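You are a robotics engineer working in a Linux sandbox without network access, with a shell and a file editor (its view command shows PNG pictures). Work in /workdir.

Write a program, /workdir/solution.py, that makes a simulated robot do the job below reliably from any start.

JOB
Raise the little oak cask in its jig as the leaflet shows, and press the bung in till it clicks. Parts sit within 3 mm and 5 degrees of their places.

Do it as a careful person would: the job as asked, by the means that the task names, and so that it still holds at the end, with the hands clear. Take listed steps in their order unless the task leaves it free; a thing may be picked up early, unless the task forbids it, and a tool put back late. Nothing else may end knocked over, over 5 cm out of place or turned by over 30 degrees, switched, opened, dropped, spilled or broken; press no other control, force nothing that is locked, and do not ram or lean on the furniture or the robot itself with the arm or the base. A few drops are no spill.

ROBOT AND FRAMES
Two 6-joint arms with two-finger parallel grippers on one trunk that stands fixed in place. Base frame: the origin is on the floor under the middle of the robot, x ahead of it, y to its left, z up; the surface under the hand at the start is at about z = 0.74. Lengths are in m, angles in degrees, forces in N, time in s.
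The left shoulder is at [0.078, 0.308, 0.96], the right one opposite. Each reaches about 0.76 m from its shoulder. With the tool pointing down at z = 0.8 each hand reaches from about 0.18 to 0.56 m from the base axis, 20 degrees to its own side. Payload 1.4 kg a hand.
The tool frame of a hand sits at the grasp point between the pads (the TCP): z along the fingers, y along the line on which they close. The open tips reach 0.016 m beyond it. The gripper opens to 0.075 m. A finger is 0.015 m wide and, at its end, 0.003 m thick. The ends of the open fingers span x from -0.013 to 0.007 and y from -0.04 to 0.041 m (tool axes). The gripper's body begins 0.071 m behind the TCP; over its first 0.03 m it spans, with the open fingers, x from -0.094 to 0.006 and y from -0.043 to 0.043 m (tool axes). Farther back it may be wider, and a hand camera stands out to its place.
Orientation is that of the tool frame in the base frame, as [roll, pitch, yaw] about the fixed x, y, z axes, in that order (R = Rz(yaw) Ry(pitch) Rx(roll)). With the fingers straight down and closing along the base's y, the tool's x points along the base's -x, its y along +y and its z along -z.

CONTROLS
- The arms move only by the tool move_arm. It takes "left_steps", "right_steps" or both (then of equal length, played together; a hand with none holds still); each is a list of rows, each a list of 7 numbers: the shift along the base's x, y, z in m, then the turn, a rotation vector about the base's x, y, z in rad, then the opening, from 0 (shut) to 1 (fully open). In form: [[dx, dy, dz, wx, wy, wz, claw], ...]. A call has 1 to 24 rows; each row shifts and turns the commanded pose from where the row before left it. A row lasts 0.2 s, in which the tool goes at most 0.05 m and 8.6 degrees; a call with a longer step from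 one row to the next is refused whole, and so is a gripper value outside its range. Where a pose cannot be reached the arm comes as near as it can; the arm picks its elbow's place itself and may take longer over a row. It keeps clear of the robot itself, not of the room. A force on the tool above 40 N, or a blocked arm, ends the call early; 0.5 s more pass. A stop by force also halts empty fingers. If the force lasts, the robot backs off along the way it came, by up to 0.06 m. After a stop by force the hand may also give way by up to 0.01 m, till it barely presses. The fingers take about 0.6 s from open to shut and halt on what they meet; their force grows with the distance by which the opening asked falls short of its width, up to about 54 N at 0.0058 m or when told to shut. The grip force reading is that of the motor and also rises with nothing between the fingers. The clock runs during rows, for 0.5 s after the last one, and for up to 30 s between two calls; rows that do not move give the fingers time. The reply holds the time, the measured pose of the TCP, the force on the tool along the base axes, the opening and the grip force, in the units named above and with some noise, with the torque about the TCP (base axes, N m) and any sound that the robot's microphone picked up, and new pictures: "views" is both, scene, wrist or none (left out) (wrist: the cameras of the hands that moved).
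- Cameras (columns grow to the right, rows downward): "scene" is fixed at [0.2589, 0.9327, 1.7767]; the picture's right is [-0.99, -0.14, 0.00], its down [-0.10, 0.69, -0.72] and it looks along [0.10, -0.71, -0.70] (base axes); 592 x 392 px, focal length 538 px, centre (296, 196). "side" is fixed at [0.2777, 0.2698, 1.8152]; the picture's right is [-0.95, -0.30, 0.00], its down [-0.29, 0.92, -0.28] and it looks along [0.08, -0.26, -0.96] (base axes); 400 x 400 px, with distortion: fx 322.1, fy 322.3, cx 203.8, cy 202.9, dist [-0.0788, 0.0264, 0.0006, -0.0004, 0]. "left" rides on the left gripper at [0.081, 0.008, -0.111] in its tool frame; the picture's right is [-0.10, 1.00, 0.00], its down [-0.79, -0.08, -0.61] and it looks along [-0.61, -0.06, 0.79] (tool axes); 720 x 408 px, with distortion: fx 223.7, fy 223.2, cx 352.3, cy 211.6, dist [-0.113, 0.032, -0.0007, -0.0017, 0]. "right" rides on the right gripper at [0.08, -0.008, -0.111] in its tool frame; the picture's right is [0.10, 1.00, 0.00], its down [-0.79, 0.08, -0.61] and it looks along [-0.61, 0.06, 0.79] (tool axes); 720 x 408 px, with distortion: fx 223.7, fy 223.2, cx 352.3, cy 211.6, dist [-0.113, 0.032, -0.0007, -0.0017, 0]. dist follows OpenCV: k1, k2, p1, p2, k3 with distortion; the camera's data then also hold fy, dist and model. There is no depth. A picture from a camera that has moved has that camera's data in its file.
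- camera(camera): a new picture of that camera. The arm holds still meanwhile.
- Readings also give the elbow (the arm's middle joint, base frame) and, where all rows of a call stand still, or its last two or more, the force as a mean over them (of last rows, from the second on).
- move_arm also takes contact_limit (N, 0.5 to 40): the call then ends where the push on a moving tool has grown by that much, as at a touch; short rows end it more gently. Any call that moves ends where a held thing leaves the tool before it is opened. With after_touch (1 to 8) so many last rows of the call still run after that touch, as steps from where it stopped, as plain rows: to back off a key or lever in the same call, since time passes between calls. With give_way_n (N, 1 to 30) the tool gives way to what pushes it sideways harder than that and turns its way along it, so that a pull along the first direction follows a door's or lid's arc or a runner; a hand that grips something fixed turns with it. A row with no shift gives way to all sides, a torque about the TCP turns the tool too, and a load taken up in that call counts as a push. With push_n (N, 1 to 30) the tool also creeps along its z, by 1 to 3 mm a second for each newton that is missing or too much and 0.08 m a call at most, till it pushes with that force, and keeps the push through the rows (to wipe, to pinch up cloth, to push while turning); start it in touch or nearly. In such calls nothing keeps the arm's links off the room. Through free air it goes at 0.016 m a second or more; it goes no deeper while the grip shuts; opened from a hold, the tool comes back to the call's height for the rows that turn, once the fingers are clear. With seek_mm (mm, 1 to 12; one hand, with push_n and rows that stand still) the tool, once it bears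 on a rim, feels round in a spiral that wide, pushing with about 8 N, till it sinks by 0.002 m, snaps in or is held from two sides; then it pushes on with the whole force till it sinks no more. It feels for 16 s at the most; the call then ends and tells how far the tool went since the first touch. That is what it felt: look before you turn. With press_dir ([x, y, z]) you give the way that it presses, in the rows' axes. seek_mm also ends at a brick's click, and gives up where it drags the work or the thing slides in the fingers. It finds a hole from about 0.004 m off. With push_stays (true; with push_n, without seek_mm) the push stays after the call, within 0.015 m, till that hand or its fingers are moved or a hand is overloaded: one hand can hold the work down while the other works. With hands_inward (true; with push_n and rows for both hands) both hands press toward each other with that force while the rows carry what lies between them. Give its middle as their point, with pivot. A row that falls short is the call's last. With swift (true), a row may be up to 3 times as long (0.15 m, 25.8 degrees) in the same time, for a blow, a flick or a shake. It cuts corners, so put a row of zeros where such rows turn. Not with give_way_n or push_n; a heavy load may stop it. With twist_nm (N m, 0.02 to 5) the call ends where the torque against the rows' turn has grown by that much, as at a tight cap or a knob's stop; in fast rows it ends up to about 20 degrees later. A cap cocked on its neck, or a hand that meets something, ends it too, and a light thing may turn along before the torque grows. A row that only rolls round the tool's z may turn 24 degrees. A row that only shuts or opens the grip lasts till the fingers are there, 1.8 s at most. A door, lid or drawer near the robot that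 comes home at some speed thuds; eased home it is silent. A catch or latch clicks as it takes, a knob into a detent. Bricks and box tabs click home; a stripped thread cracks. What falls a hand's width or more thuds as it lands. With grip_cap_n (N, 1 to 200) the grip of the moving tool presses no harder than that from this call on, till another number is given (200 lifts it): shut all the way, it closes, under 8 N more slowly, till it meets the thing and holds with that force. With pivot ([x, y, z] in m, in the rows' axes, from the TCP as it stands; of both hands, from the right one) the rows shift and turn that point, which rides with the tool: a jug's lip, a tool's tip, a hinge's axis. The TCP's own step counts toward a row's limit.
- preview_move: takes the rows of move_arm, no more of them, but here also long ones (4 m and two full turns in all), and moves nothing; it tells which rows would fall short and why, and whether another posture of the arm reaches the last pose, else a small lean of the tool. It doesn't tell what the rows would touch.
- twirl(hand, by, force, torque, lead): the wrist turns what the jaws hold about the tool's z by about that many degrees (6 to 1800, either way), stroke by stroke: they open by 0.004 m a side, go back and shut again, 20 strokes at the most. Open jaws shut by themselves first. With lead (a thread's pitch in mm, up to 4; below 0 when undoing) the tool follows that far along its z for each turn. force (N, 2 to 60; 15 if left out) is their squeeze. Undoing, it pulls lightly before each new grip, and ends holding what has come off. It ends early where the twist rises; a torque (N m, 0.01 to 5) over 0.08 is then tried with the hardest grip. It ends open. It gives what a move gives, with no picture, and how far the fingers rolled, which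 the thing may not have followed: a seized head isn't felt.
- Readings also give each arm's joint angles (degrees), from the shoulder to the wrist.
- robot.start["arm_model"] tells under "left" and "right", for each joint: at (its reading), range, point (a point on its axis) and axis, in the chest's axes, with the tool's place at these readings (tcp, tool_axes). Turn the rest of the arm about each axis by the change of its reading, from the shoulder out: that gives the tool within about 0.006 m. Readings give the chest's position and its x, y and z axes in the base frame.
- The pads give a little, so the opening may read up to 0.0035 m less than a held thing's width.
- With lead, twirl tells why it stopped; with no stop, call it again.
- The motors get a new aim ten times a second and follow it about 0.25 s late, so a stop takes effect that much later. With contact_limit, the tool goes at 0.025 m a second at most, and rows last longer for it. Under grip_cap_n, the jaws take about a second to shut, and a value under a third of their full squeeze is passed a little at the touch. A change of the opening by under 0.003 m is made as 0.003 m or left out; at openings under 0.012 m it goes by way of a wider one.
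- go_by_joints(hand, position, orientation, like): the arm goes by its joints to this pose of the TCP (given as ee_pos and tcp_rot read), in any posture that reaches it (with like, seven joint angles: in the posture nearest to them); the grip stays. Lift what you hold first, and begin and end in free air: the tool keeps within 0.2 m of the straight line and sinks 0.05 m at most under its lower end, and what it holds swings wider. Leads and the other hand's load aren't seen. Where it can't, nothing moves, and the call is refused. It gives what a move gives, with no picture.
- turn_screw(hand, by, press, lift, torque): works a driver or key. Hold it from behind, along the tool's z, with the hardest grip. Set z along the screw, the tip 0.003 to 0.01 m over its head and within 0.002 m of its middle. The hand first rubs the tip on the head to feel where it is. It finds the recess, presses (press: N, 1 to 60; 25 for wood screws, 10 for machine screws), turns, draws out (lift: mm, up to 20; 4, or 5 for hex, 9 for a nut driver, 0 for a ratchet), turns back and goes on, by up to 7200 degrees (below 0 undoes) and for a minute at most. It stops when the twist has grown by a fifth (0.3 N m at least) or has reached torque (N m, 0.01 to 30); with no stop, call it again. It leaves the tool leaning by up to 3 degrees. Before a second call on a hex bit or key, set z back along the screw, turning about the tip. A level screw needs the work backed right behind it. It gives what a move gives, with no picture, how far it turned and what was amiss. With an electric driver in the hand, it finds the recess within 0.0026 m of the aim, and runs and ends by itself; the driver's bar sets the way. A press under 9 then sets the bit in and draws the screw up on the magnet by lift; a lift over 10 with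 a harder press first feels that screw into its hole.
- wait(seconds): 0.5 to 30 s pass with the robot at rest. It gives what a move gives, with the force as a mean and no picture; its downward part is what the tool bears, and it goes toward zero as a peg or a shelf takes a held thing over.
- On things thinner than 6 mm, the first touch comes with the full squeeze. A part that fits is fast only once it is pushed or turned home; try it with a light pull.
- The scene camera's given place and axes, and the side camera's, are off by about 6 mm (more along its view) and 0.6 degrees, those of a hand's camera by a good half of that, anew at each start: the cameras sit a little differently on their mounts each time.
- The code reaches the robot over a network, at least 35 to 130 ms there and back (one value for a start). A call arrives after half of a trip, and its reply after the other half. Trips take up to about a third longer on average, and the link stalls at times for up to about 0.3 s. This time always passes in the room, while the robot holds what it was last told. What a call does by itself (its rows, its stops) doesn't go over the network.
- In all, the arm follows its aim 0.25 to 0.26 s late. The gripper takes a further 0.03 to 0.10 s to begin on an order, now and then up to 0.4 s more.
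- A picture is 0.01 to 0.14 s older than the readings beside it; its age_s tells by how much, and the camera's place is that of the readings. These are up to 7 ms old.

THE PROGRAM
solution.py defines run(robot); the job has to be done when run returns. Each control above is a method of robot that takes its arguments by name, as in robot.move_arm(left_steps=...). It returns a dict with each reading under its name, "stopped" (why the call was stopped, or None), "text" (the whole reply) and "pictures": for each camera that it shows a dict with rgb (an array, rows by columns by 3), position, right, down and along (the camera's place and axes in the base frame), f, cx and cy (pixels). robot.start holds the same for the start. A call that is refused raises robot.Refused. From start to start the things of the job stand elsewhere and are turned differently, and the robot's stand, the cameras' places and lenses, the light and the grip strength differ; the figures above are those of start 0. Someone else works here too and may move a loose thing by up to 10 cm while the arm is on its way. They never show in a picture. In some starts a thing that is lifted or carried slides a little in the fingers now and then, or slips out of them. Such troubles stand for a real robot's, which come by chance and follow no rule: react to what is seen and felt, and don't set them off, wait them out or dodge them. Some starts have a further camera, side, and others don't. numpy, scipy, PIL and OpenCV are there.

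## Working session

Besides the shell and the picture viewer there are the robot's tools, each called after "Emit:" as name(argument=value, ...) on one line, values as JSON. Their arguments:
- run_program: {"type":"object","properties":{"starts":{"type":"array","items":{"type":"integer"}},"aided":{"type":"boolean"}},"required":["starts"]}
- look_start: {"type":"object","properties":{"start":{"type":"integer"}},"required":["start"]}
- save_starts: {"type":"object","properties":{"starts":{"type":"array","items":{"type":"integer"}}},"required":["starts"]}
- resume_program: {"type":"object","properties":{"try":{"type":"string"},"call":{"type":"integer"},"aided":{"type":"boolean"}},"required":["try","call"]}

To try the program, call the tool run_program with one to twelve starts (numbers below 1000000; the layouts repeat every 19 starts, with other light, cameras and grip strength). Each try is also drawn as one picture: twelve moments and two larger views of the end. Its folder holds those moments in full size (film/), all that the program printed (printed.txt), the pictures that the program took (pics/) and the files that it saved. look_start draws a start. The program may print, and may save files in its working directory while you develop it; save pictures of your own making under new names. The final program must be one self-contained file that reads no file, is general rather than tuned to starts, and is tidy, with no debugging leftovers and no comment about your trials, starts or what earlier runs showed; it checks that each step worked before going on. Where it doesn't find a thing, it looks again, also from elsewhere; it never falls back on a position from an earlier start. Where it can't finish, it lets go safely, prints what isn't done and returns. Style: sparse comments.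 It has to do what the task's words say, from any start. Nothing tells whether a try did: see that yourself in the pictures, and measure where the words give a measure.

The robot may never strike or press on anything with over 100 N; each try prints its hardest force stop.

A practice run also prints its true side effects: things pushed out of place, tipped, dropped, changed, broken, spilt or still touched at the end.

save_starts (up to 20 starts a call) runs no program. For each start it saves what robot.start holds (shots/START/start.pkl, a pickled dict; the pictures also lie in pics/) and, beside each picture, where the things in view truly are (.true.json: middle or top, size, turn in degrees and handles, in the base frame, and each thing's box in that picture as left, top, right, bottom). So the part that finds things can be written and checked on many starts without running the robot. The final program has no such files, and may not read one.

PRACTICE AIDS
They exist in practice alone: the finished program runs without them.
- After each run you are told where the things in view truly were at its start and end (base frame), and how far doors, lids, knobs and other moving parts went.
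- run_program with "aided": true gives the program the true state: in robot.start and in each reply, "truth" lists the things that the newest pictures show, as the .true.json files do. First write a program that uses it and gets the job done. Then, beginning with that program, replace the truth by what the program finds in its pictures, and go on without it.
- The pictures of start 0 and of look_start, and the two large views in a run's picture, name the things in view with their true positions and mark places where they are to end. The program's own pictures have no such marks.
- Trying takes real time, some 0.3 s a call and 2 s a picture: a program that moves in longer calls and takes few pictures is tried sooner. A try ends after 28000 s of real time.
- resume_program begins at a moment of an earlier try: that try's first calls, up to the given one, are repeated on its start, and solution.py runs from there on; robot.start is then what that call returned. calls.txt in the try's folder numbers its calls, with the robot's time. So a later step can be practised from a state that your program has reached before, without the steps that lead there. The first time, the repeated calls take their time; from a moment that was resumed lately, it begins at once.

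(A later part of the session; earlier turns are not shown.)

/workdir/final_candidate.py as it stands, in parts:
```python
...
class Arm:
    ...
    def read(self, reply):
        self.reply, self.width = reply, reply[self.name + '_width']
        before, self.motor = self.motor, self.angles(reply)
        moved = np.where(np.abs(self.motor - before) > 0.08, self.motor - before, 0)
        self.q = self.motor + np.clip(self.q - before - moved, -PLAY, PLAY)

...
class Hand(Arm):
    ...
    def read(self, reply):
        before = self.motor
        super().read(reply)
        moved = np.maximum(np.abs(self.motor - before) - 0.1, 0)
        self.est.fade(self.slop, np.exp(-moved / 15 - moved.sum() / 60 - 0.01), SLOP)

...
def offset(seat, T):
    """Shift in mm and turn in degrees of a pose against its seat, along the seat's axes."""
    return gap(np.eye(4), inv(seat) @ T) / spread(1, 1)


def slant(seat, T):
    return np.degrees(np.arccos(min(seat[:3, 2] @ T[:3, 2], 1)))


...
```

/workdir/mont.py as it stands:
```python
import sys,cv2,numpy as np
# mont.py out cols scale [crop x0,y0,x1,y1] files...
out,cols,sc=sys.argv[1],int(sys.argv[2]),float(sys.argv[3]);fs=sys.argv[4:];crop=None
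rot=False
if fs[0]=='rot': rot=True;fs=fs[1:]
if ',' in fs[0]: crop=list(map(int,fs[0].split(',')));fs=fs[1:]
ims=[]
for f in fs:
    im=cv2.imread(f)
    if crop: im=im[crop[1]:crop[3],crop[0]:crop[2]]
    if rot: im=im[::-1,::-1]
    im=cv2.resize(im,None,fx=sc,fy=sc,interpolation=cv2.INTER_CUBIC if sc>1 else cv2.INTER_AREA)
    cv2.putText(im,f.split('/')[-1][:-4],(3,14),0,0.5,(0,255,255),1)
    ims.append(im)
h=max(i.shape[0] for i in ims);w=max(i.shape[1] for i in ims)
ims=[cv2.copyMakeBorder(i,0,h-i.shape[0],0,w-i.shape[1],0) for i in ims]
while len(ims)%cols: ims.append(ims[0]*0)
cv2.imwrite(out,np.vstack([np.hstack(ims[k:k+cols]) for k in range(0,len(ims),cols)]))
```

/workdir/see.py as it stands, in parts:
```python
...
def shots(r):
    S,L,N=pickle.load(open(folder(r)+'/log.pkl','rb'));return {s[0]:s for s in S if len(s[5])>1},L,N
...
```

View /workdir/v/b.png

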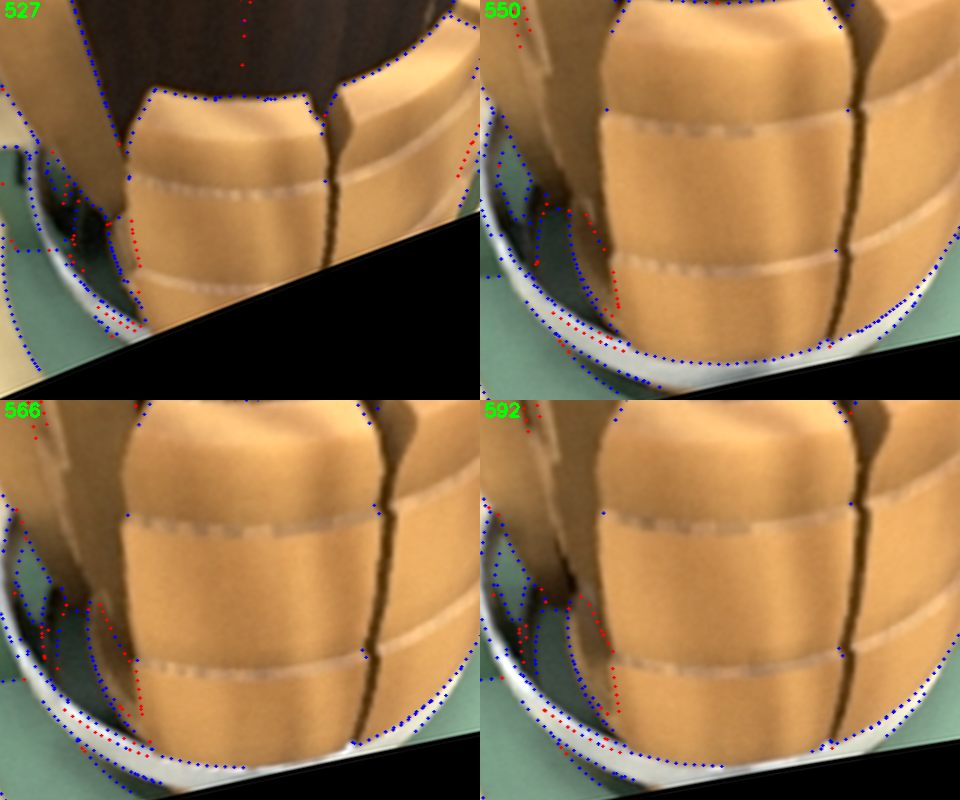

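```bash
cd /workdir; for s in 100 102 103 104 105 106 107 109 133; do echo "== $s"; awk '/STEP 14 /,0' runs/047_start$s/notes.txt | grep -E "inject|overhang|examined|setback|plan|grip |jam|FAIL" | grep -v bung | cut -c1-120; done
```

```text
== 100
646 plan 0.007118 right large hoop [ 405.7 -244.1] lean 30 [  0.   0. 110.]
656 grip large hoop [ 1.3  0.  -0.6 -0.   0.2 -0. ] 0.0005
666 inject large hoop 35.91 -103.5
667 setback injected drop
672 overhang 0.4695 232 [-23.  -10.3  32. ] 36.65
674 overhang 0.4509 224 [-20.9 -14.3  32.4] 35.57
676 plan 0.01561 right large hoop [ 526.9 -222.6] lean 30 [  0.   0. -50.]
681 setback it has been moved
681 plan 0.01411 right large hoop [ 512.8 -209.7] lean 30 [  0.   0. -60.]
692 grip large hoop [ 0.1  0.   0.4  0.   0.1 -0. ] 0.0005
731 plan 0.006344 right small hoop [ 374.9 -389. ] lean 30 [  -0.   -0. -120.]
740 grip small hoop [ 0.2 -0.  -0.1  0.  -0.1  0. ] 0.0005
750 inject small hoop 22.67 -111.3
751 setback injected drop
756 overhang 0.8525 61 [ -7.6  -3.5 -13.1] 41.91
756 plan 0.02046 right small hoop [531.9 -55.5] lean 25 [  -0.   -0. -130.]
762 setback it has been moved
762 plan 0.02949 right small hoop [ 488.8 -184.9] lean 30 [ -0.  -0. -90.]
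771 grip small hoop [ 0.7  0.  -0.3  0.   0.1 -0. ] 0.0008
834 plan 0.006848 right head [ 367.9 -109.5] lean 30 [  0.   0. 120.]
843 grip head [ 1.3  0.  -0.4  0.   0.7 -0. ] 0.0389
850 inject head 14.43 -145.9
851 setback injected drop
856 overhang 0.8602 228 [-8.5 -6.5  7.3] 3.728
856 plan 0.02535 right head [531.3 -58.3] lean 35 [  0.   0. 160.]
865 grip head [0.9 0.  0.7 0.  0.6 0. ] 0.0389
== 102
656 plan 0.006452 right large hoop [ 373.4 -262.4] lean 30 [  0.   0. 110.]
667 grip large hoop [-0.8  0.  -0.6 -0.   0.  -0. ] 0.0011
676 inject large hoop 32.7 -112.1
677 setback injected drop
682 overhang 0.5971 94 [-4.3 -1.2 17.4] 43.81
684 overhang 0.4803 134 [-3.8 -5.1 22.7] 56.31
696 plan 0.007279 right large hoop [ 398.9 -133.9] lean 30 [  0.   0. 120.]
713 setback it has been moved
713 plan 0.01656 right large hoop [ 512.4 -368.4] lean 30 [  -0.   -0. -130.]
722 grip large hoop [ 0.5  0.   0.5  0.   0.1 -0. ] 0.0004
726 setback stopped in row 7 (right hand): the held thing left the tool; the commanded pose is now the measured one
731 plan 0.01612 right large hoop [ 497.7 -361.4] lean 30 [ 0.  0. 70.]
742 grip large hoop [-0.5  0.   0.4 -0.   0.3  0. ] 0.0007
783 plan 0.006508 right small hoop [ 385.7 -418.9] lean 30 [ 0.  0. 80.]
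793 grip small hoop [ 0.7 -0.   0.7  0.  -0.1  0. ] 0.0007
856 plan 0.01522 right head [ 424.6 -121.8] lean 30 [  0.   0. -70.]
865 grip head [ 1.4  0.  -0.4  0.   0.5 -0. ] 0.0389
873 inject head 23.15 -134.9
874 setback injected drop
879 overhang 0.891 200 [-18.8 -17.3  12.3] 1.073
879 plan 0.5247 right head [523.8 -70.3] lean 45 [  0.   0. 110.]
891 grip head [ 1.1  0.   0.5 -0.   0.2  0. ] 0.0389
== 103
620 plan 0.007401 right large hoop [ 390.1 -244.5] lean 30 [ -0.  -0. -90.]
630 grip large hoop [-0.6 -0.   0.5  0.   0.1 -0. ] 0.0003
640 inject large hoop 42.26 -131.6
641 setback injected drop
646 overhang 0.867 200 [-28.2 -25.3  13.2] 67.82
646 plan 0.04732 right large hoop [511.7 -81.7] lean 25 [  0.   0. 170.]
660 grip large hoop [0.1 0.  0.4 0.  0.2 0. ] 0.0008
714 plan 0.006366 right small hoop [ 402.7 -383.2] lean 30 [ 0.  0. 80.]
723 grip small hoop [ 0.3  0.   0.1 -0.   0.3  0. ] 0.0011
733 inject small hoop 52.67 -124.8
734 setback injected drop
739 overhang 0.8627 81 [ -4.4  -1.9 -13.1] 48.15
739 plan 0.04138 right small hoop [535.7 -58.3] lean 30 [  -0.   -0. -140.]
756 setback it has been moved
756 plan 0.006402 right small hoop [ 431.7 -393.1] lean 30 [ 0.  0. 80.]
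765 grip small hoop [ 0.8 -0.  -0.3  0.   0.2  0. ] 0.0008
848 plan 0.01118 right head [ 394.8 -106.7] lean 30 [  0.   0. 120.]
857 grip head [ 1.2  0.   0.7 -0.   0.5 -0. ] 0.0386
== 104
694 plan 0.007027 right large hoop [ 413.1 -258.7] lean 30 [  0.   0. 110.]
704 grip large hoop [-0.6 -0.  -0.7 -0.   0.3 -0. ] 0.0009
714 inject large hoop 42.56 -127.1
715 setback injected drop
720 overhang 0.8297 226 [-28.6 -25.9  13.8] 68.23
720 plan 0.04649 right large hoop [518.  -77.3] lean 30 [  -0.   -0. -160.]
730 grip large hoop [ 0.4 -0.   0.2  0.   0.3  0. ] 0.0006
780 plan 0.006568 right small hoop [ 382.7 -440. ] lean 30 [  -0.   -0. -120.]
789 grip small hoop [-0.4  0.   0.2 -0.  -0.  -0. ] 0.0011
861 plan 0.006979 right head [ 429.1 -121.5] lean 30 [  0.   0. 120.]
870 grip head [ 1.3  0.   0.3  0.   0.4 -0. ] 0.0391
878 inject head 39.61 -141.6
879 setback injected drop
884 overhang 0.9733 244 [-31.9 -24.9  11.3] 0.2134
884 plan 0.1379 right head [515.1 -76.2] lean 30 [  0.   0. 110.]
898 grip head [-0.3  0.  -0.5 -0.   0.1  0. ] 0.0391
== 105
752 plan 0.007597 right large hoop [ 378.9 -256.9] lean 30 [  -0.   -0. -100.]
764 grip large hoop [-1.4  0.   0.3 -0.  -0.8  0. ] 0.0005
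774 inject large hoop 37.73 -134.2
775 setback injected drop
780 overhang 0.5012 212 [-26.9 -11.7  31. ] 38.66
782 overhang 0.5951 121 [-5.3 -3.5 23.2] 42.36
843 FAIL Failed('could not find: large hoop') [('attempt', 2141), ('recover', 2126), ('seek', 1307), ('survey', 1291)]
== 106
777 plan 0.007656 right large hoop [ 415.4 -252.8] lean 30 [ -0.  -0. -90.]
788 grip large hoop [ 0.6  0.  -1.   0.   0.3 -0. ] 0.0008
798 inject large hoop 42.26 -126.5
799 setback injected drop
804 overhang 0.833 237 [-30.  -26.1  13.5] 68.55
804 plan 0.04831 right large hoop [519.4 -77.8] lean 30 [  0.   0. 160.]
814 grip large hoop [-0.3 -0.   0.3 -0.   0.3 -0. ] 0.0004
861 plan 0.01031 right small hoop [ 418.5 -426. ] lean 30 [  -0.   -0. -120.]
874 grip small hoop [ 0.1  0.   0.9 -0.   0.3  0. ] 0.0008
884 inject small hoop 52.67 -121.2
885 setback injected drop
890 overhang 0.9063 69 [ -5.2  -2.5 -15. ] 54.35
890 plan 0.04871 right small hoop [544.2 -54.2] lean 30 [  -0.   -0. -150.]
897 setback it has been moved
897 plan 0.1303 right small hoop [ 519.8 -185.9] lean 30 [  -0.   -0. -110.]
906 grip small hoop [ 1.2  0.  -0.6  0.   0.3 -0. ] 0.0008
962 plan 0.02552 right head [ 399.5 -111.6] lean 35 [  0.   0. 120.]
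971 grip head [-1.4 -0.  -1.   0.   0.2 -0. ] 0.0394
== 107
656 plan 0.00725 right large hoop [ 389.2 -255.5] lean 30 [  0.   0. 100.]
666 grip large hoop [ 1.  -0.  -0.3  0.   0.2  0. ] 0.0005
675 inject large hoop 59.47 -100.1
676 setback injected drop
681 overhang 0.9288 233 [ -6.7 -37.   12.7] 67.18
681 plan 0.06467 right large hoop [527.1 -81.6] lean 30 [  0.   0. 130.]
692 grip large hoop [-0.2 -0.   0.2 -0.  -0.3 -0. ] 0.0008
733 plan 0.006264 right small hoop [ 380.8 -408.4] lean 30 [  -0.   -0. -120.]
743 grip small hoop [ 0.1  0.  -0.2 -0.   0.1  0. ] 0.0005
822 plan 0.01071 right head [ 376.2 -117.5] lean 30 [  0.   0. 120.]
831 grip head [-0.3 -0.  -0.6  0.   0.7 -0. ] 0.0389
838 inject head 18.07 -131.1
839 setback injected drop
844 overhang 0.9027 189 [-13.6 -13.8  10.3] 11.78
844 plan 0.1005 right head [520.1 -58.3] lean 45 [ 0.  0. 50.]
855 grip head [-0.9 -0.  -1.   0.  -0.2 -0. ] 0.0386
== 109
629 plan 0.00682 right large hoop [ 390.1 -261. ] lean 30 [  0.   0. 110.]
639 grip large hoop [ 1.6 -0.  -0.5 -0.   0.2 -0. ] 0.0004
648 inject large hoop 64.06 -140.5
649 setback injected drop
654 overhang 0.8297 152 [-48.3 -20.8   2.7] 74.84
654 plan 0.1167 left large hoop [491.8 -70.4] lean 40 [  0.   0. 150.]
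672 grip large hoop [-0.9  0.   0.3  0.  -0.  -0. ] 0.0004
721 plan 0.006492 right small hoop [ 416.5 -428.4] lean 30 [  -0.   -0. -120.]
731 grip small hoop [-0.1  0.   0.2 -0.  -0.1 -0. ] 0.0008
803 plan 0.01516 right head [385.3 -93.1] lean 30 [  0.   0. -60.]
814 grip head [-0.2  0.   0.1 -0.   0.5  0. ] 0.0393
== 133
705 plan 0.00726 right large hoop [ 420.2 -255.1] lean 30 [  0.   0. 100.]
718 grip large hoop [ 0.1 -0.   0.2 -0.   0.2 -0. ] 0.0006
728 inject large hoop 61.86 -134
729 setback injected drop
734 overhang 0.4657 196 [-26.8 -10.   30.4] 36.71
736 overhang 0.4682 212 [-17.8 -23.8  31.5] 40.63
738 plan 0.00712 right large hoop [361.5  45.9] lean 30 [  0.   0. 150.]
747 grip large hoop [ 0.5  0.   0.4 -0.   0.4  0. ] 0.0003
787 plan 0.00661 right small hoop [ 394.3 -430.7] lean 30 [  -0.   -0. -120.]
797 grip small hoop [ 1.1  0.  -0.2 -0.   0.4 -0. ] 0.0003
807 inject small hoop 59.77 -108.4
808 setback injected drop
813 overhang 0.8849 179 [-23.3 -41.5 -27.2] 78.32
813 plan 0.0957 right small hoop [523.4 -87.4] lean 30 [  0.   0. 170.]
823 grip small hoop [ 0.2 -0.   0.6  0.   0.3 -0. ] 0.0003
905 plan 0.02531 right head [ 418.5 -113.1] lean 35 [  0.   0. -60.]
915 grip head [ 1.3 -0.  -0.3  0.   0.7 -0. ] 0.0386
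```

```bash
cd /workdir && for s in 108 132; do echo "== $s"; awk '/STEP 14 /,0' runs/047_start$s/notes.txt | grep -E "inject|overhang|examined|setback|plan|grip |jam|FAIL|STEP|let go|dropped|candid" | cut -c1-150 | head -32; done; echo; grep -E "plan|grip|held|setback|dropped" runs/047_start101/notes.txt | cut -c1-150; python3 mont.py v/a.png 2 1 runs/047_start132/film/*1[12]*.png runs/047_start108/film/*1[12]*.png; ls runs/047_start132/film | head -30
```

```text
== 108
723 STEP 14 ('chest hoop',) 127
723 plan 0.007788 right large hoop [ 409.  -248.6] lean 30 [ -0.  -0. -90.]
733 grip large hoop [ 0.3 -0.  -0.5 -0.   0.4 -0. ] 0.0007
743 inject large hoop 32.7 -106.4
744 setback injected drop
746 dropped large hoop [531.6 -77.3 911.6] [ 408.5 -248.5  740.1]
749 overhang 0.5111 193 [-24.8 -15.2  30. ] 35.95
751 overhang 0.6332 123 [-7.  -6.7 18.4] 53.91
753 candidates ['0.06 hoop 384 -142 0', '0.64 hoop 495 -194 3', '0.60 hoop 503 -196 1']
753 plan 0.0237 right large hoop [ 494.7 -191. ] lean 30 [  0.   0. -70.]
765 grip large hoop [-0.5 -0.   0.6  0.   0.2 -0. ] 0.0007
797 let go large hoop 0.7971 211 [-0.7 -0.1  0.  -0.  -0.  -0.1]
797 STEP 15 ('top hoop',) 169
797 plan 0.008956 right small hoop [ 416.3 -445.1] lean 30 [  -0.   -0. -120.]
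806 grip small hoop [ 0.2  0.   0.5 -0.   0.1 -0. ] 0.001
868 let go small hoop 0.8606 244 [-0.1  0.6  0.   0.  -0.   0.3]
868 STEP 16 ('head',) 183
868 plan 0.02526 right head [ 378.6 -103.1] lean 35 [  0.   0. -60.]
877 grip head [ 1.4 -0.  -0.1  0.   0.6 -0. ] 0.0386
884 inject head 23.15 -145.2
885 setback a pose was out of reach
887 dropped head [526.  -54.8 934.8] [ 376.9 -104.2  740.3]
890 overhang 0.9689 215 [-19.4 -12.5  11.8] 3.807
890 plan 0.4776 right head [522.2 -56.4] lean 35 [  0.   0. 120.]
905 setback the fingers do not get to their place
905 plan 0.2503 right head [521.1 -57.4] lean 30 [  0.   0. 120.]
920 setback the fingers do not get to their place
920 plan 0.2407 right head [521.3 -57.4] lean 30 [  0.   0. -60.]
935 setback the fingers do not get to their place
935 plan 0.2323 right head [521.3 -57.3] lean 30 [  0.   0. -60.]
950 setback the fingers do not get to their place
950 plan 0.2319 right head [521.3 -57.3] lean 30 [  0.   0. 120.]
== 132
580 STEP 14 ('chest hoop',) 115
580 plan 0.006562 right large hoop [ 401.2 -258.7] lean 30 [  0.   0. 110.]
590 grip large hoop [ 1.  0. -0.  0.  0.  0.] 0.0006
600 inject large hoop 56.95 -121.7
601 setback injected drop
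603 dropped large hoop [502.7 -93.3 914.5] [ 400.6 -258.6  740.1]
606 overhang 0.5113 155 [-6.  -3.2 25.1] 23.89
608 overhang 0.4322 164 [-10.8  -8.1  25.2] 55.28
610 candidates ['0.31 hoop 576 -190 0', '0.31 hoop 567 -178 0', '0.26 hoop 679 8 0']
612 candidates ['0.47 hoop 308 -204 0', '0.53 hoop 311 -206 0', '0.09 hoop 336 -147 0']
614 candidates ['0.37 hoop 667 -5 0', '0.29 hoop 649 20 1', '0.34 hoop 677 -3 0']
617 candidates ['0.44 hoop 582 -188 0', '0.46 hoop 582 -190 0', '0.47 hoop 662 1 0']
619 candidates ['0.38 hoop 460 -191 -1', '0.50 hoop 581 -219 0', '0.51 hoop 580 -243 0']
621 candidates ['0.43 hoop 583 -323 0', '0.47 hoop 580 -340 0', '0.43 hoop 589 -335 0']
623 candidates ['0.23 hoop 362 -86 3', '0.37 hoop 354 -90 0', '0.47 hoop 660 -120 3']
625 candidates ['0.49 hoop 496 297 0', '0.64 hoop 412 66 3', '0.37 hoop 469 132 0']
626 plan 0.01743 right large hoop [411.1  61.3] lean 30 [  0.   0. 170.]
632 candidates ['0.36 hoop 500 116 0', '0.39 hoop 500 116 0', '0.36 hoop 583 176 0']
634 candidates ['0.38 hoop 455 231 0', '0.34 hoop 674 5 3', '0.36 hoop 454 88 0']
636 candidates ['0.32 hoop 462 116 -1', '0.33 hoop 505 113 0', '0.35 hoop 588 153 0']
639 candidates ['0.41 hoop 667 0 0', '0.46 hoop 581 -195 0', '0.41 hoop 582 -189 0']
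641 candidates ['0.47 hoop 501 -211 0', '0.45 hoop 460 -191 -1', '0.49 hoop 577 -215 0']
643 candidates ['0.48 hoop 582 -344 0', '0.47 hoop 579 -343 0', '0.45 hoop 582 -344 0']
645 candidates ['0.23 hoop 356 -88 3', '0.38 hoop 354 -90 0', '0.46 hoop 659 -121 3']
647 candidates ['0.65 hoop 412 65 3', '0.48 hoop 497 298 0', '0.43 hoop 499 125 0']
648 setback it has been moved
648 plan 0.01733 right large hoop [411.   60.6] lean 30 [  0.   0. 170.]
654 candidates ['0.35 hoop 500 116 0', '0.37 hoop 495 119 1', '0.35 hoop 494 117 1']
656 candidates ['0.34 hoop 461 95 0', '0.36 hoop 678 6 3', '0.33 hoop 455 230 0']
658 candidates ['0.32 hoop 496 108 0', '0.33 hoop 462 117 -1', '0.35 hoop 507 115 0']
661 candidates ['0.46 hoop 662 1 0', '0.44 hoop 583 -189 0', '0.40 hoop 581 -192 0']
663 candidates ['0.41 hoop 460 -192 -1', '0.49 hoop 579 -212 0', '0.47 hoop 581 -220 0']

26 plan 0.01484 right small hoop [416.5 149.8] lean 25 [  0.   0. 160.]
50 grip small hoop [ 2.3 -0.   0.7  0.  -0.9 -0. ] 0.0007
52 held small hoop 0.9595 362 0.0009 [ 53.5   2.8  24.6 116.1 112.7 -26. ]
54 setback stopped in row 11 (right hand): the held thing left the tool; the commanded pose is now the measured one
56 dropped small hoop [378.4  34.7 856.1] [415.1 149.8 740.2]
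00_0s.png
01_58s.png
02_114s.png
03_241s.png
04_372s.png
05_578s.png
06_790s.png
07_973s.png
08_1208s.png
09_1671s.png
10_2073s.png
11_2501s.png
```

```bash
cd /workdir && export OMP_NUM_THREADS=1; python3 - <<'EOF'
from see import *
np.set_printoptions(precision=1,suppress=True,linewidth=220)
S,L,N=shots('047_start108')
for n in range(905,937):
    k,r=L[n-1];s=S.get(n);h=s and next(t for t in s[5] if t[0]=='head')
    print(n,len(k.get('right_steps',[])),np.array(r['right_ee_pos'])*1000,np.array(r['right_joint angles'][:7]),r['right_width'],r['stopped'],*( (offset(h[1],s[3])[:3],round(h[2],2),h[1][:3,3]*1000,slant(np.eye(4),h[1])) if s else ()))
EOF
python3 see.py 047_start108 "908,912,917,932" head:20 600 2 && cp v/a.png v/b.png; python3 see.py 047_start132 "606,608,610,612" jig:50 450 2
```

```text
905 9 [529.1 -65.6 991.9] [26.5 37.8  0.  54.8 54.1 88.5 -4.9] 0.0597 None
906 8 [526.4 -67.8 995.5] [26.5 45.1  0.  39.8 66.8 88.8 -5.2] 0.0597 None
907 1 [526.4 -67.8 995.5] [26.5 45.1  0.  39.8 66.8 88.8 -5.2] 0.0597 None [-1.2  3.  99. ] 0.83 [521.5 -57.1 898.2] 0.24263644148030594
908 11 [527.4 -67.  971.1] [26.5 41.9  0.  51.3 57.8 88.8 -4.9] 0.0597 None
909 1 [527.3 -67.  971.2] [26.5 41.9  0.  51.3 57.8 88.8 -4.9] 0.0597 None [-2.8  1.7 74.6] 0.97 [521.7 -57.1 898.2] 0.21230696745642966
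910 8 [527.5 -67.1 969.3] [26.6 41.9  0.  51.8 57.4 89.1 -4.9] 0.0597 None
911 1 [527.5 -67.1 969.3] [26.6 41.8  0.  51.8 57.4 89.1 -4.9] 0.0597 None [-3.   1.9 72.9] 0.97 [521.7 -57.  898.2] 0.32861018951098353
912 10 [526.7 -66.9 951.7] [26.6 40.2  0.  58.8 51.6 89.  -4.8] 0.0597 None
913 1 [526.6 -66.9 951.7] [26.6 40.2  0.  58.8 51.6 89.  -4.8] 0.0597 None [-1.9  2.1 55.8] 0.96 [521.4 -57.2 898.1] 0.12260341941357027
914 8 [525.2 -67.6 947.9] [26.7 40.9  0.  58.3 52.4 89.1 -4.7] 0.0597 None
915 1 [525.2 -67.5 947.7] [26.7 40.9  0.  58.3 52.4 89.1 -4.7] 0.0597 None [-0.5  2.5 52.7] 0.97 [521.3 -57.2 898.1] 0.27795215149301905
916 8 [528.6 -65.8 958. ] [26.7 40.8  0.  56.3 53.2 89.  -4.8] 0.0597 None
917 1 [528.5 -65.8 958. ] [26.7 40.8  0.  56.3 53.2 89.  -4.8] 0.0597 None [-3.5  0.9 62.7] 0.96 [521.4 -57.3 898.2] 0.18861485011673282
918 9 [527.4 -66.7 955.6] [26.6 40.7  0.  56.9 53.  89.  -4.8] 0.0597 None
919 1 [527.3 -66.7 955.6] [26.6 40.7  0.  57.  53.  89.  -4.8] 0.0597 None [-2.4  1.3 59.9] 0.96 [521.3 -57.4 898.2] 0.21407688109121648
920 8 [527.2 -67.1 995.4] [26.6 45.2  0.  39.6 66.7 89.  -4.8] 0.0597 None
921 8 [526.1 -66.9 998.5] [26.7 43.8  0.  41.7 65.3 89.1 -4.7] 0.0597 None
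922 1 [526.  -66.8 998.5] [26.7 43.8  0.  41.7 65.3 89.1 -4.7] 0.0597 None [ -1.1   1.8 101.9] 0.84 [521.4 -57.1 898.2] 0.16616470888970167
923 12 [527.6 -66.6 969.8] [26.6 42.2  0.  51.  58.  89.  -4.8] 0.0597 None
924 1 [527.6 -66.6 969.9] [26.6 42.2  0.  51.  58.  89.  -4.8] 0.0597 None [-2.8  0.9 73.4] 0.96 [521.5 -57.1 898.2] 0.19175548054515348
925 8 [526.9 -67.1 970.2] [26.6 40.9  0.  53.3 56.3 89.  -4.8] 0.0597 None
926 1 [526.9 -67.1 970.2] [26.6 40.9  0.  53.3 56.3 89.  -4.8] 0.0597 None [-1.7  1.3 73.9] 0.98 [521.6 -57.1 898.2] 0.17113659306917772
927 10 [526.8 -66.8 950.6] [26.6 40.7  0.  58.1 52.1 89.  -4.8] 0.0597 None
928 1 [526.7 -66.8 950.6] [26.6 40.7  0.  58.1 52.1 89.  -4.8] 0.0597 None [-1.8  1.2 54.7] 0.98 [521.3 -57.3 898.1] 0.1713510489302679
929 8 [526.6 -65.9 954.3] [26.7 40.7  0.  57.3 52.8 89.  -4.8] 0.0597 None
930 1 [526.7 -65.8 954.3] [26.7 40.7  0.  57.4 52.8 89.  -4.8] 0.0597 None [-1.9  1.  58.3] 0.97 [521.3 -57.3 898.1] 0.19739547615538897
931 8 [525.5 -66.5 955.9] [26.7 40.7  0.  56.9 53.5 89.  -4.8] 0.0597 None
932 1 [525.5 -66.5 955.9] [26.7 40.7  0.  56.9 53.5 89.  -4.8] 0.0597 None [-0.6  1.6 60. ] 0.97 [521.3 -57.2 898.1] 0.3101883458894301
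933 9 [527.9 -65.7 957.9] [26.7 40.7  0.  56.5 53.2 89.1 -4.8] 0.0597 None
934 1 [527.8 -65.7 957.9] [26.7 40.7  0.  56.5 53.2 89.1 -4.8] 0.0597 None [-2.7  0.4 62.4] 0.97 [521.3 -57.3 898.1] 0.3025783772363832
935 8 [525.8 -66.4 993.7] [26.8 45.6  0.  39.3 67.2 89.  -5.2] 0.0597 None
936 8 [525.6 -66.8 996.9] [26.7 44.6  0.  40.5 66.3 89.  -5.1] 0.0597 None
```

View /workdir/v/b.png

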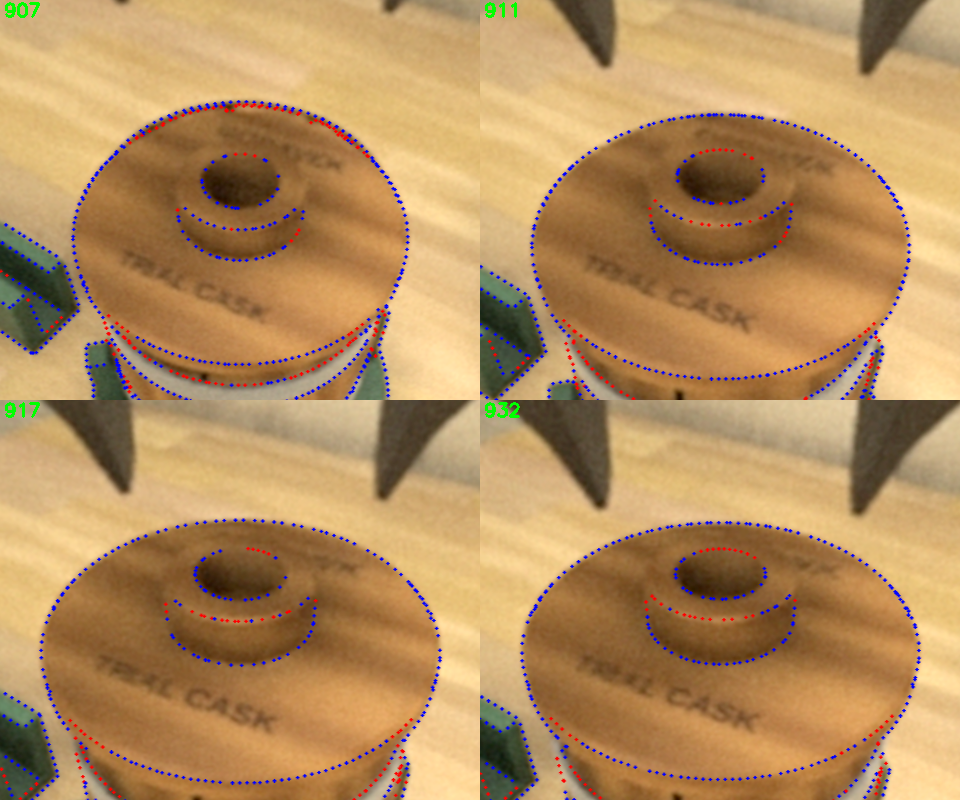

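View /workdir/v/a.png

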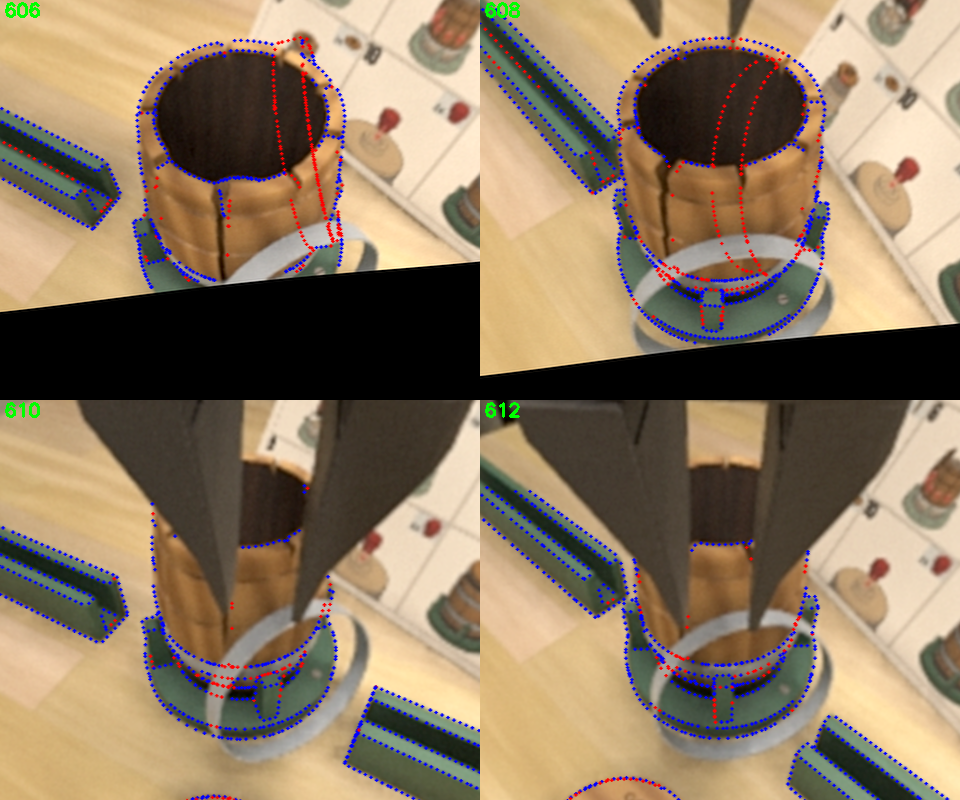

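```bash
cd /workdir && export OMP_NUM_THREADS=1; cat src/c_arm.py; python3 - <<'EOF'
from see import *
np.set_printoptions(precision=1,suppress=True,linewidth=220)
S,L,N=shots('047_start108')
for n in range(877,906):
    k,r=L[n-1];st=np.array(k.get('right_steps',np.zeros((1,7))))
    print(n,len(st),st[:,:3].sum(0)*1000,np.array(r['right_ee_pos'])*1000,np.array(r['right_joint angles'][:7]),r['right_width'],r['stopped'],[a for a in r if not a.startswith(('left','right')) and a not in('stopped','truth','time_s','chest position','chest axes')])
EOF
grep -n -E "^ *88[2-7]\b" runs/047_start108/calls.txt | cut -c1-400
```

```text
OPEN = 0.075
MASSES = np.array([1.0, 0.45, 0.4, 0.6])
# For each joint, in degrees and degrees per N m of load: its lag in motion, the kick that frees it, and its droop.
FRICTION = np.array([(0.33, 0.46, 0.49, 0.51, 0.55, 0.54), (0, 0.11, 0.09, 0.65, 1.36, 0)])
STICTION = np.array([(0.35, -0.2, 0.8, 1.0, 1.15, 1.1), (0, 0.3, 0.2, 1.0, 2.4, 0)])
DROOP = np.array([0, 0.04, 0.07, 0.11, 0.9, 0])
# Its free play, how far it goes for a degree of kick beyond that, and the scatter of such a step.
PLAY = np.array([0.175, 0.075, 0.01, 0.03, 0.1, 0.07])
GAIN = np.array([1, 0.7, 0.6, 0.5, 0.57, 0.57])
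SCATTER = np.array([0.1, 0.13, 0.25, 0.14, 0.07, 0.08])
# How closely it comes to rest where it should.
RESTING = np.array([0.15, 0.27, 0.45, 0.42, 0.2, 0.2])


class Halted(Exception):
    """The robot ended a call early."""


class Arm:
    """One arm, driven in joint space so that the joints' friction and play can be made up for."""

    def __init__(self, robot, name):
        self.robot, self.name = robot, name
        self.chain = Chain(robot.start['arm_model'][name], pose(robot.start['chest position']))
        self.aim, self.doubt, self.mate = self.reading(robot.start), np.zeros((6, 6)), None
        self.q = self.motor = self.angles(robot.start)
        self.reply, self.width, self.opening = robot.start, robot.start[name + '_width'], OPEN
        self.lag, self.kick = np.zeros((2, 6)), np.zeros((2, 6))
        self.heard, self.lost = '', False

    def reading(self, reply):
        return pose(reply[self.name + '_ee_pos'], turn('xyz', reply[self.name + '_tcp_rot']))

    def angles(self, reply):
        """The motors' angles, refined by the reading of the tool's pose."""
        q, noise = np.array(reply[self.name + '_joint angles'])[Chain.USED], spread(0.17, 0.04)
        miss, J = gap(self.chain.fk(q), self.reading(reply)), self.chain.jacobian(q) / noise[:, None]
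        return q + np.linalg.solve(J.T @ J + np.eye(6) / 0.035 ** 2, J.T @ (miss / noise))

    def read(self, reply):
        self.reply, self.width = reply, reply[self.name + '_width']
        before, self.motor = self.motor, self.angles(reply)
        moved = np.where(np.abs(self.motor - before) > 0.08, self.motor - before, 0)
        self.q = self.motor + np.clip(self.q - before - moved, -PLAY, PLAY)

    def call(self, rows, **options):
        rows = [[*np.array(v, float).tolist(), float(self.opening / OPEN)] for v in rows]
        reply = self.robot.move_arm(**{self.name + '_steps': rows}, **options)
        self.read(reply)
        self.heard += reply.get('heard') or ''
        if reply['stopped']:
            self.lost |= 'left the tool' in reply['stopped']
            self.mate.read(reply)
            self.mate.forget()
        if reply['stopped'] or 'out of reach' in reply['text']:
            self.forget()
            raise Halted(reply['stopped'] or 'a pose was out of reach')

    def forget(self):
        """A stop leaves the commanded pose at about the measured one."""
        self.aim, self.doubt = self.reading(self.reply), np.diag(spread(2, 0.4) ** 2)

    def recall(self, miss, moved):
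        """Where the joints come to rest tells where the commanded pose really is."""
        H = inv(self.chain.jacobian(self.q))[moved]
        gain = self.doubt @ H.T @ inv(H @ self.doubt @ H.T + np.diag(RESTING[moved] ** 2))
        self.aim, self.doubt = nudge(self.aim, gain @ miss[moved]), self.doubt - gain @ H @ self.doubt

    def send(self, aims, **options):
        rows = []
        aims = np.clip(aims, *(self.chain.range + (0.3, -0.3)).T)
        aims[:, 2] = np.maximum(aims[:, 2], 22)
        for T in self.chain.fk(aims):
            v = gap(self.aim, T)
            for left in range(int(max(norm(v[:3]) / 0.048, norm(v[3:]) / 0.145)) + 1, 0, -1):
                v = gap(self.aim, T) / left
                # The robot takes rows to 0.1 mm and 0.01 degrees.
                rows.append(np.r_[v[:3].round(4), np.radians(np.degrees(v[3:]).round(2))])
                self.aim = nudge(self.aim, rows[-1])
        for part in np.array_split(rows, (len(rows) + 23) // 24):
            self.call(part, **options)

    def torque(self, q):
        """Rough torque of the arm's own weight about each joint."""
        T, p, axes = self.chain.frames(q)
        wrist = apply(T, self.chain.wrist)
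        middles = np.array([(p[2] + p[3]) / 2, (p[3] + wrist) / 2, wrist, apply(T, (-0.04, 0, -0.1))])
        carried = np.arange(6)[:, None] <= np.arange(2, 6)
        levers = ((middles - p[:, None]) * (MASSES * carried)[..., None]).sum(1)
        return (np.cross(levers, (0, 0, -9.81)) * axes).sum(1)

    def lead(self, q, way=0, table=FRICTION):
        """How far the aim has to be ahead of each motor to move it this way, or to leave it at ease."""
        load = self.torque(q)
        return way * (table[0] + table[1] * np.abs(load)) - DROOP * load

    def follow(self, path, rest=3, **options):
        """Goes along joint angles, one for each row, leading every joint by its lag."""
        aims, last, begun, way = [], self.q, self.q, np.zeros(6)
        for q in path:
            now = np.where(np.abs(q - last) > 0.02, np.sign(q - last), way)
            begun, way = np.where(now == way, begun, last), now
            side = (way > 0).astype(int), np.arange(6)
            lead = self.lead(q, way) + np.where(way == 0, self.motor - self.q, way * PLAY + self.lag[side])
            aims += [q + lead] if aims else [last + lead, q + lead]
            last = q
        self.send(aims + aims[-1:] * rest, **options)
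        moved = (self.motor - begun) * way > 0.5
        self.q = np.where(moved, self.motor - way * PLAY, self.q)
        if rest and np.abs(last - self.q).max() < 2.5:
            self.recall(self.q - last, moved)
        if rest and np.abs(last - self.q).max() < 1.2:
            self.lag[side] += 0.06 * moved * (last - self.q)

    def tap(self, change):
        """Small steps of some joints, each by a kick that lasts one row."""
        way, before = np.sign(change), self.motor
        side = (way > 0).astype(int), np.arange(6)
        goal = np.where(way == 0, before, self.q + change + way * PLAY)
        size = np.abs(goal - before)
        kick = before + self.lead(goal, way, STICTION) + way * (size / GAIN + self.kick[side])
        rest = goal + self.lead(goal)
        rest[0] = kick[0]
        self.send([kick, rest, rest])
        self.kick *= 0.98
        self.kick[side] += np.abs(way) * np.clip(0.5 * (size - (self.motor - before) * way), -0.15, 0.15)
        self.kick = np.clip(self.kick, -0.4, 0.7)

    def relax(self):
        self.send([self.motor + self.lead(self.motor)])

    def fingers(self, opening, **options):
        self.opening = min(opening, OPEN)
        self.call(np.zeros((2, 6)), **options)

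    def clicked(self):
        return 'snap' in self.heard or 'click' in self.heard

    def photo(self):
        self.call(np.zeros((1, 6)), views='wrist')
        return Picture(self.reply['pictures'][self.name])
877 2 [0. 0. 0.] [ 377.5 -113.3  773.1] [ 31.3  23.4   0.  134.4 -11.2  92.    0.7] 0.0386 None []
878 8 [ 3.7  3.8 27.6] [ 375.2 -113.6  788.8] [ 31.7  20.2   0.  133.4  -6.3  92.6   0.6] 0.0386 None []
879 1 [0. 0. 0.] [ 375.2 -113.6  789. ] [ 31.7  20.2   0.  133.4  -6.2  92.6   0.6] 0.0386 None []
880 9 [ 1.9 -2.7 27. ] [ 377.6 -113.7  817.1] [ 31.1  15.3   0.  131.5   0.2  91.6   0.3] 0.0386 None []
881 24 [169.1  54.1 118.2] [542.8 -55.6 946.9] [26.7 41.9  0.  58.3 47.1 88.3 -4.5] 0.0386 None []
882 1 [0. 0. 0.] [542.9 -55.6 947. ] [26.7 41.9  0.  58.3 47.1 88.3 -4.5] 0.0386 None []
883 8 [-26.4 -12.7  14.5] [523.9 -68.2 946.6] [26.3 34.9  0.  70.  41.8 87.9 -5. ] 0.0386 None []
884 1 [0. 0. 0.] [523.9 -68.3 946.6] [26.3 34.9  0.  70.  41.8 87.9 -5. ] 0.0386 None []
885 2 [0. 0. 0.] [523.5 -67.6 945.7] [26.4 35.   0.  69.9 41.9 88.  -5. ] 0.0597 None []
886 1 [1.7 0.8 5.7] [531.5 -64.8 968. ] [26.3 35.2  0.  65.4 44.2 88.  -5. ] 0.0597 None []
887 2 [0. 0. 0.] [528.7 -66.4 966.8] [26.3 35.2  0.  65.3 45.1 88.  -5. ] 0.0597 None []
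888 10 [ 5.3  1.1 51.4] [ 533.   -64.5 1025.3] [26.2 39.6  0.  44.8 60.6 88.  -5. ] 0.0597 None []
889 8 [-43.9  -7.5 -20.6] [ 496.7  -75.4 1007.2] [27.5 41.6  0.  42.1 71.9 89.9 -3.5] 0.0597 None []
890 1 [0. 0. 0.] [ 496.6  -75.4 1007.1] [27.5 41.6  0.  42.2 71.9 89.9 -3.5] 0.0597 None []
891 12 [37.5  2.1  8.2] [527.7 -70.  996.2] [25.7 31.8  0.  65.3 45.4 87.2 -5.1] 0.0597 None []
892 1 [0. 0. 0.] [527.7 -70.1 996.2] [25.7 31.8  0.  65.4 45.4 87.1 -5.1] 0.0597 None []
893 12 [ -2.3   7.  -54.8] [525.1 -68.1 962.3] [26.3 33.4  0.  69.5 42.  88.  -4.8] 0.0597 None []
894 1 [0. 0. 0.] [525.1 -68.  962.1] [26.3 33.4  0.  69.5 42.  88.  -4.8] 0.0597 None []
895 7 [0.7 0.4 0.2] [528.8 -66.3 960.7] [26.3 35.   0.  67.1 43.4 88.  -4.8] 0.0597 None []
896 1 [0. 0. 0.] [528.8 -66.2 960.7] [26.3 35.   0.  67.1 43.4 88.  -4.8] 0.0597 None []
897 9 [ -1.3  -1.1 -17.7] [523.8 -69.3 946.2] [26.4 34.9  0.  70.  41.9 88.5 -4.8] 0.0597 None []
898 1 [0. 0. 0.] [523.8 -69.3 946.1] [26.4 34.9  0.  70.  41.9 88.5 -4.8] 0.0597 None []
899 8 [-0.4 -0.1 -1.1] [525.7 -67.5 946.6] [26.4 35.5  0.  69.  42.3 88.5 -4.8] 0.0597 None []
900 1 [0. 0. 0.] [525.7 -67.5 946.4] [26.4 35.5  0.  69.  42.3 88.5 -4.8] 0.0597 None []
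901 8 [ 1.7  1.  27.9] [527.5 -66.7 953.8] [26.4 35.4  0.  67.8 43.  88.5 -4.9] 0.0597 None []
902 1 [0. 0. 0.] [527.5 -66.7 953.8] [26.4 35.4  0.  67.8 43.  88.5 -4.9] 0.0597 None []
903 9 [-0.1  0.1 -0.2] [526.7 -66.9 951.6] [26.5 35.3  0.  68.4 42.6 88.5 -4.8] 0.0597 None []
904 1 [0. 0. 0.] [526.7 -66.9 951.6] [26.5 35.3  0.  68.4 42.6 88.5 -4.8] 0.0597 None []
905 9 [ 2.3  1.4 25.6] [529.1 -65.6 991.9] [26.5 37.8  0.  54.8 54.1 88.5 -4.9] 0.0597 None []
882:882 1429.3 s move_arm
883:883 1432.1 s move_arm
884:884 1432.9 s move_arm
885:885 1434.8 s move_arm
886:886 1435.6 s move_arm
887:887 1436.6 s move_arm
```

```bash
cd /workdir && grep -rh "out of reach" runs/*/printed.txt runs/*/notes.txt runs/*/calls.txt 2>/dev/null | cut -c1-330 | sed 's/^[0-9]* //' | sort | uniq -c | sort -rn | head -20; grep -rl "a pose was out of reach" runs/*/notes.txt runs/*/printed.txt; ls runs/047_start108; python3 - <<'EOF'
import json,glob
f=sorted(glob.glob('runs/047_start108/pics/*.json'))[-1];print(open(f).read()[:600])
EOF
```

```text
     28 setback a pose was out of reach
      3 Setback with the stave at 340 degrees: a pose was out of reach.
      2 Setback with the stave at 20 degrees: a pose was out of reach.
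      1 Stopped: a part that has to be pressed is out of reach. Not done: chest hoop, top hoop, head, bung.
      1 Setback with the top hoop: a pose was out of reach.
      1 Setback with the head: a pose was out of reach.
      1 Setback with the bung: a pose was out of reach.
      1 Halted('a pose was out of reach')
      1 FAIL Halted('a pose was out of reach') [('attempt', 1645), ('recover', 1324), ('through', 830)]
      1 6.2 None | time_s: 6.2 | ['left hand out of reach, approached as far as the arm can: row 20 (row 20: joint 4, 6 at its end (1 is at the shoulder); short by 0.003 m and 4.0 degrees)', "left joints allow a turn about the tool's z of: [250.0, 0.0]"] [-38.5, -7.2, 0.0, 100.3, 87.0, 89.7, 115.9] [0.2836, 0.4263, 1.0285]
      1 11.5 None | time_s: 11.5 | ['left hand out of reach, approached as far as the arm can: row 1 (row 1: joint 4 at its end (1 is at the shoulder); short by 0.019 m and 0.0 degrees)', "left joints allow a turn about the tool's z of: [170.0, -80.0]"] [-36.7, 4.7, 0.0, 88.8, 87.3, 89.5, 40.7] [0.2809, 0.427, 1.0284]
runs/019_start3/notes.txt
runs/020_start5/notes.txt
runs/020_start7/notes.txt
runs/021_start2/notes.txt
runs/021_start3/notes.txt
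runs/022_start4/notes.txt
runs/024_start6/notes.txt
runs/028_start18/notes.txt
runs/031_start5/notes.txt
runs/032_start5/notes.txt
runs/032_start9/notes.txt
runs/038_start100/notes.txt
runs/038_start102/notes.txt
runs/047_start108/notes.txt
runs/021_start3/printed.txt
runs/031_start5/printed.txt
runs/032_start5/printed.txt
runs/032_start9/printed.txt
runs/033_start103/printed.txt
runs/038_start100/printed.txt
runs/038_start102/printed.txt
runs/046_start132/printed.txt
runs/047_start108/printed.txt
calls.txt
film
film.png
log.pkl
notes.txt
pics
printed.txt
solution.py
state0.pkl
state1.pkl
state10.pkl
state11.pkl
state12.pkl
state13.pkl
state14.pkl
state15.pkl
state16.pkl
state2.pkl
state3.pkl
state4.pkl
state5.pkl
state6.pkl
state7.pkl
state8.pkl
state9.pkl
state99.pkl
taps.pkl
{"position": [0.4249, -0.136, 1.0162], "right": [-0.5895, 0.8042, -0.0761], "down": [0.2732, 0.2872, 0.918], "along": [0.7602, 0.5204, -0.389], "f": 223.7, "cx": 352.3, "cy": 211.6, "fy": 223.2, "dist": [-0.113, 0.032, -0.0007, -0.0017, 0], "model": "radial", "age_s": 0.092}
```

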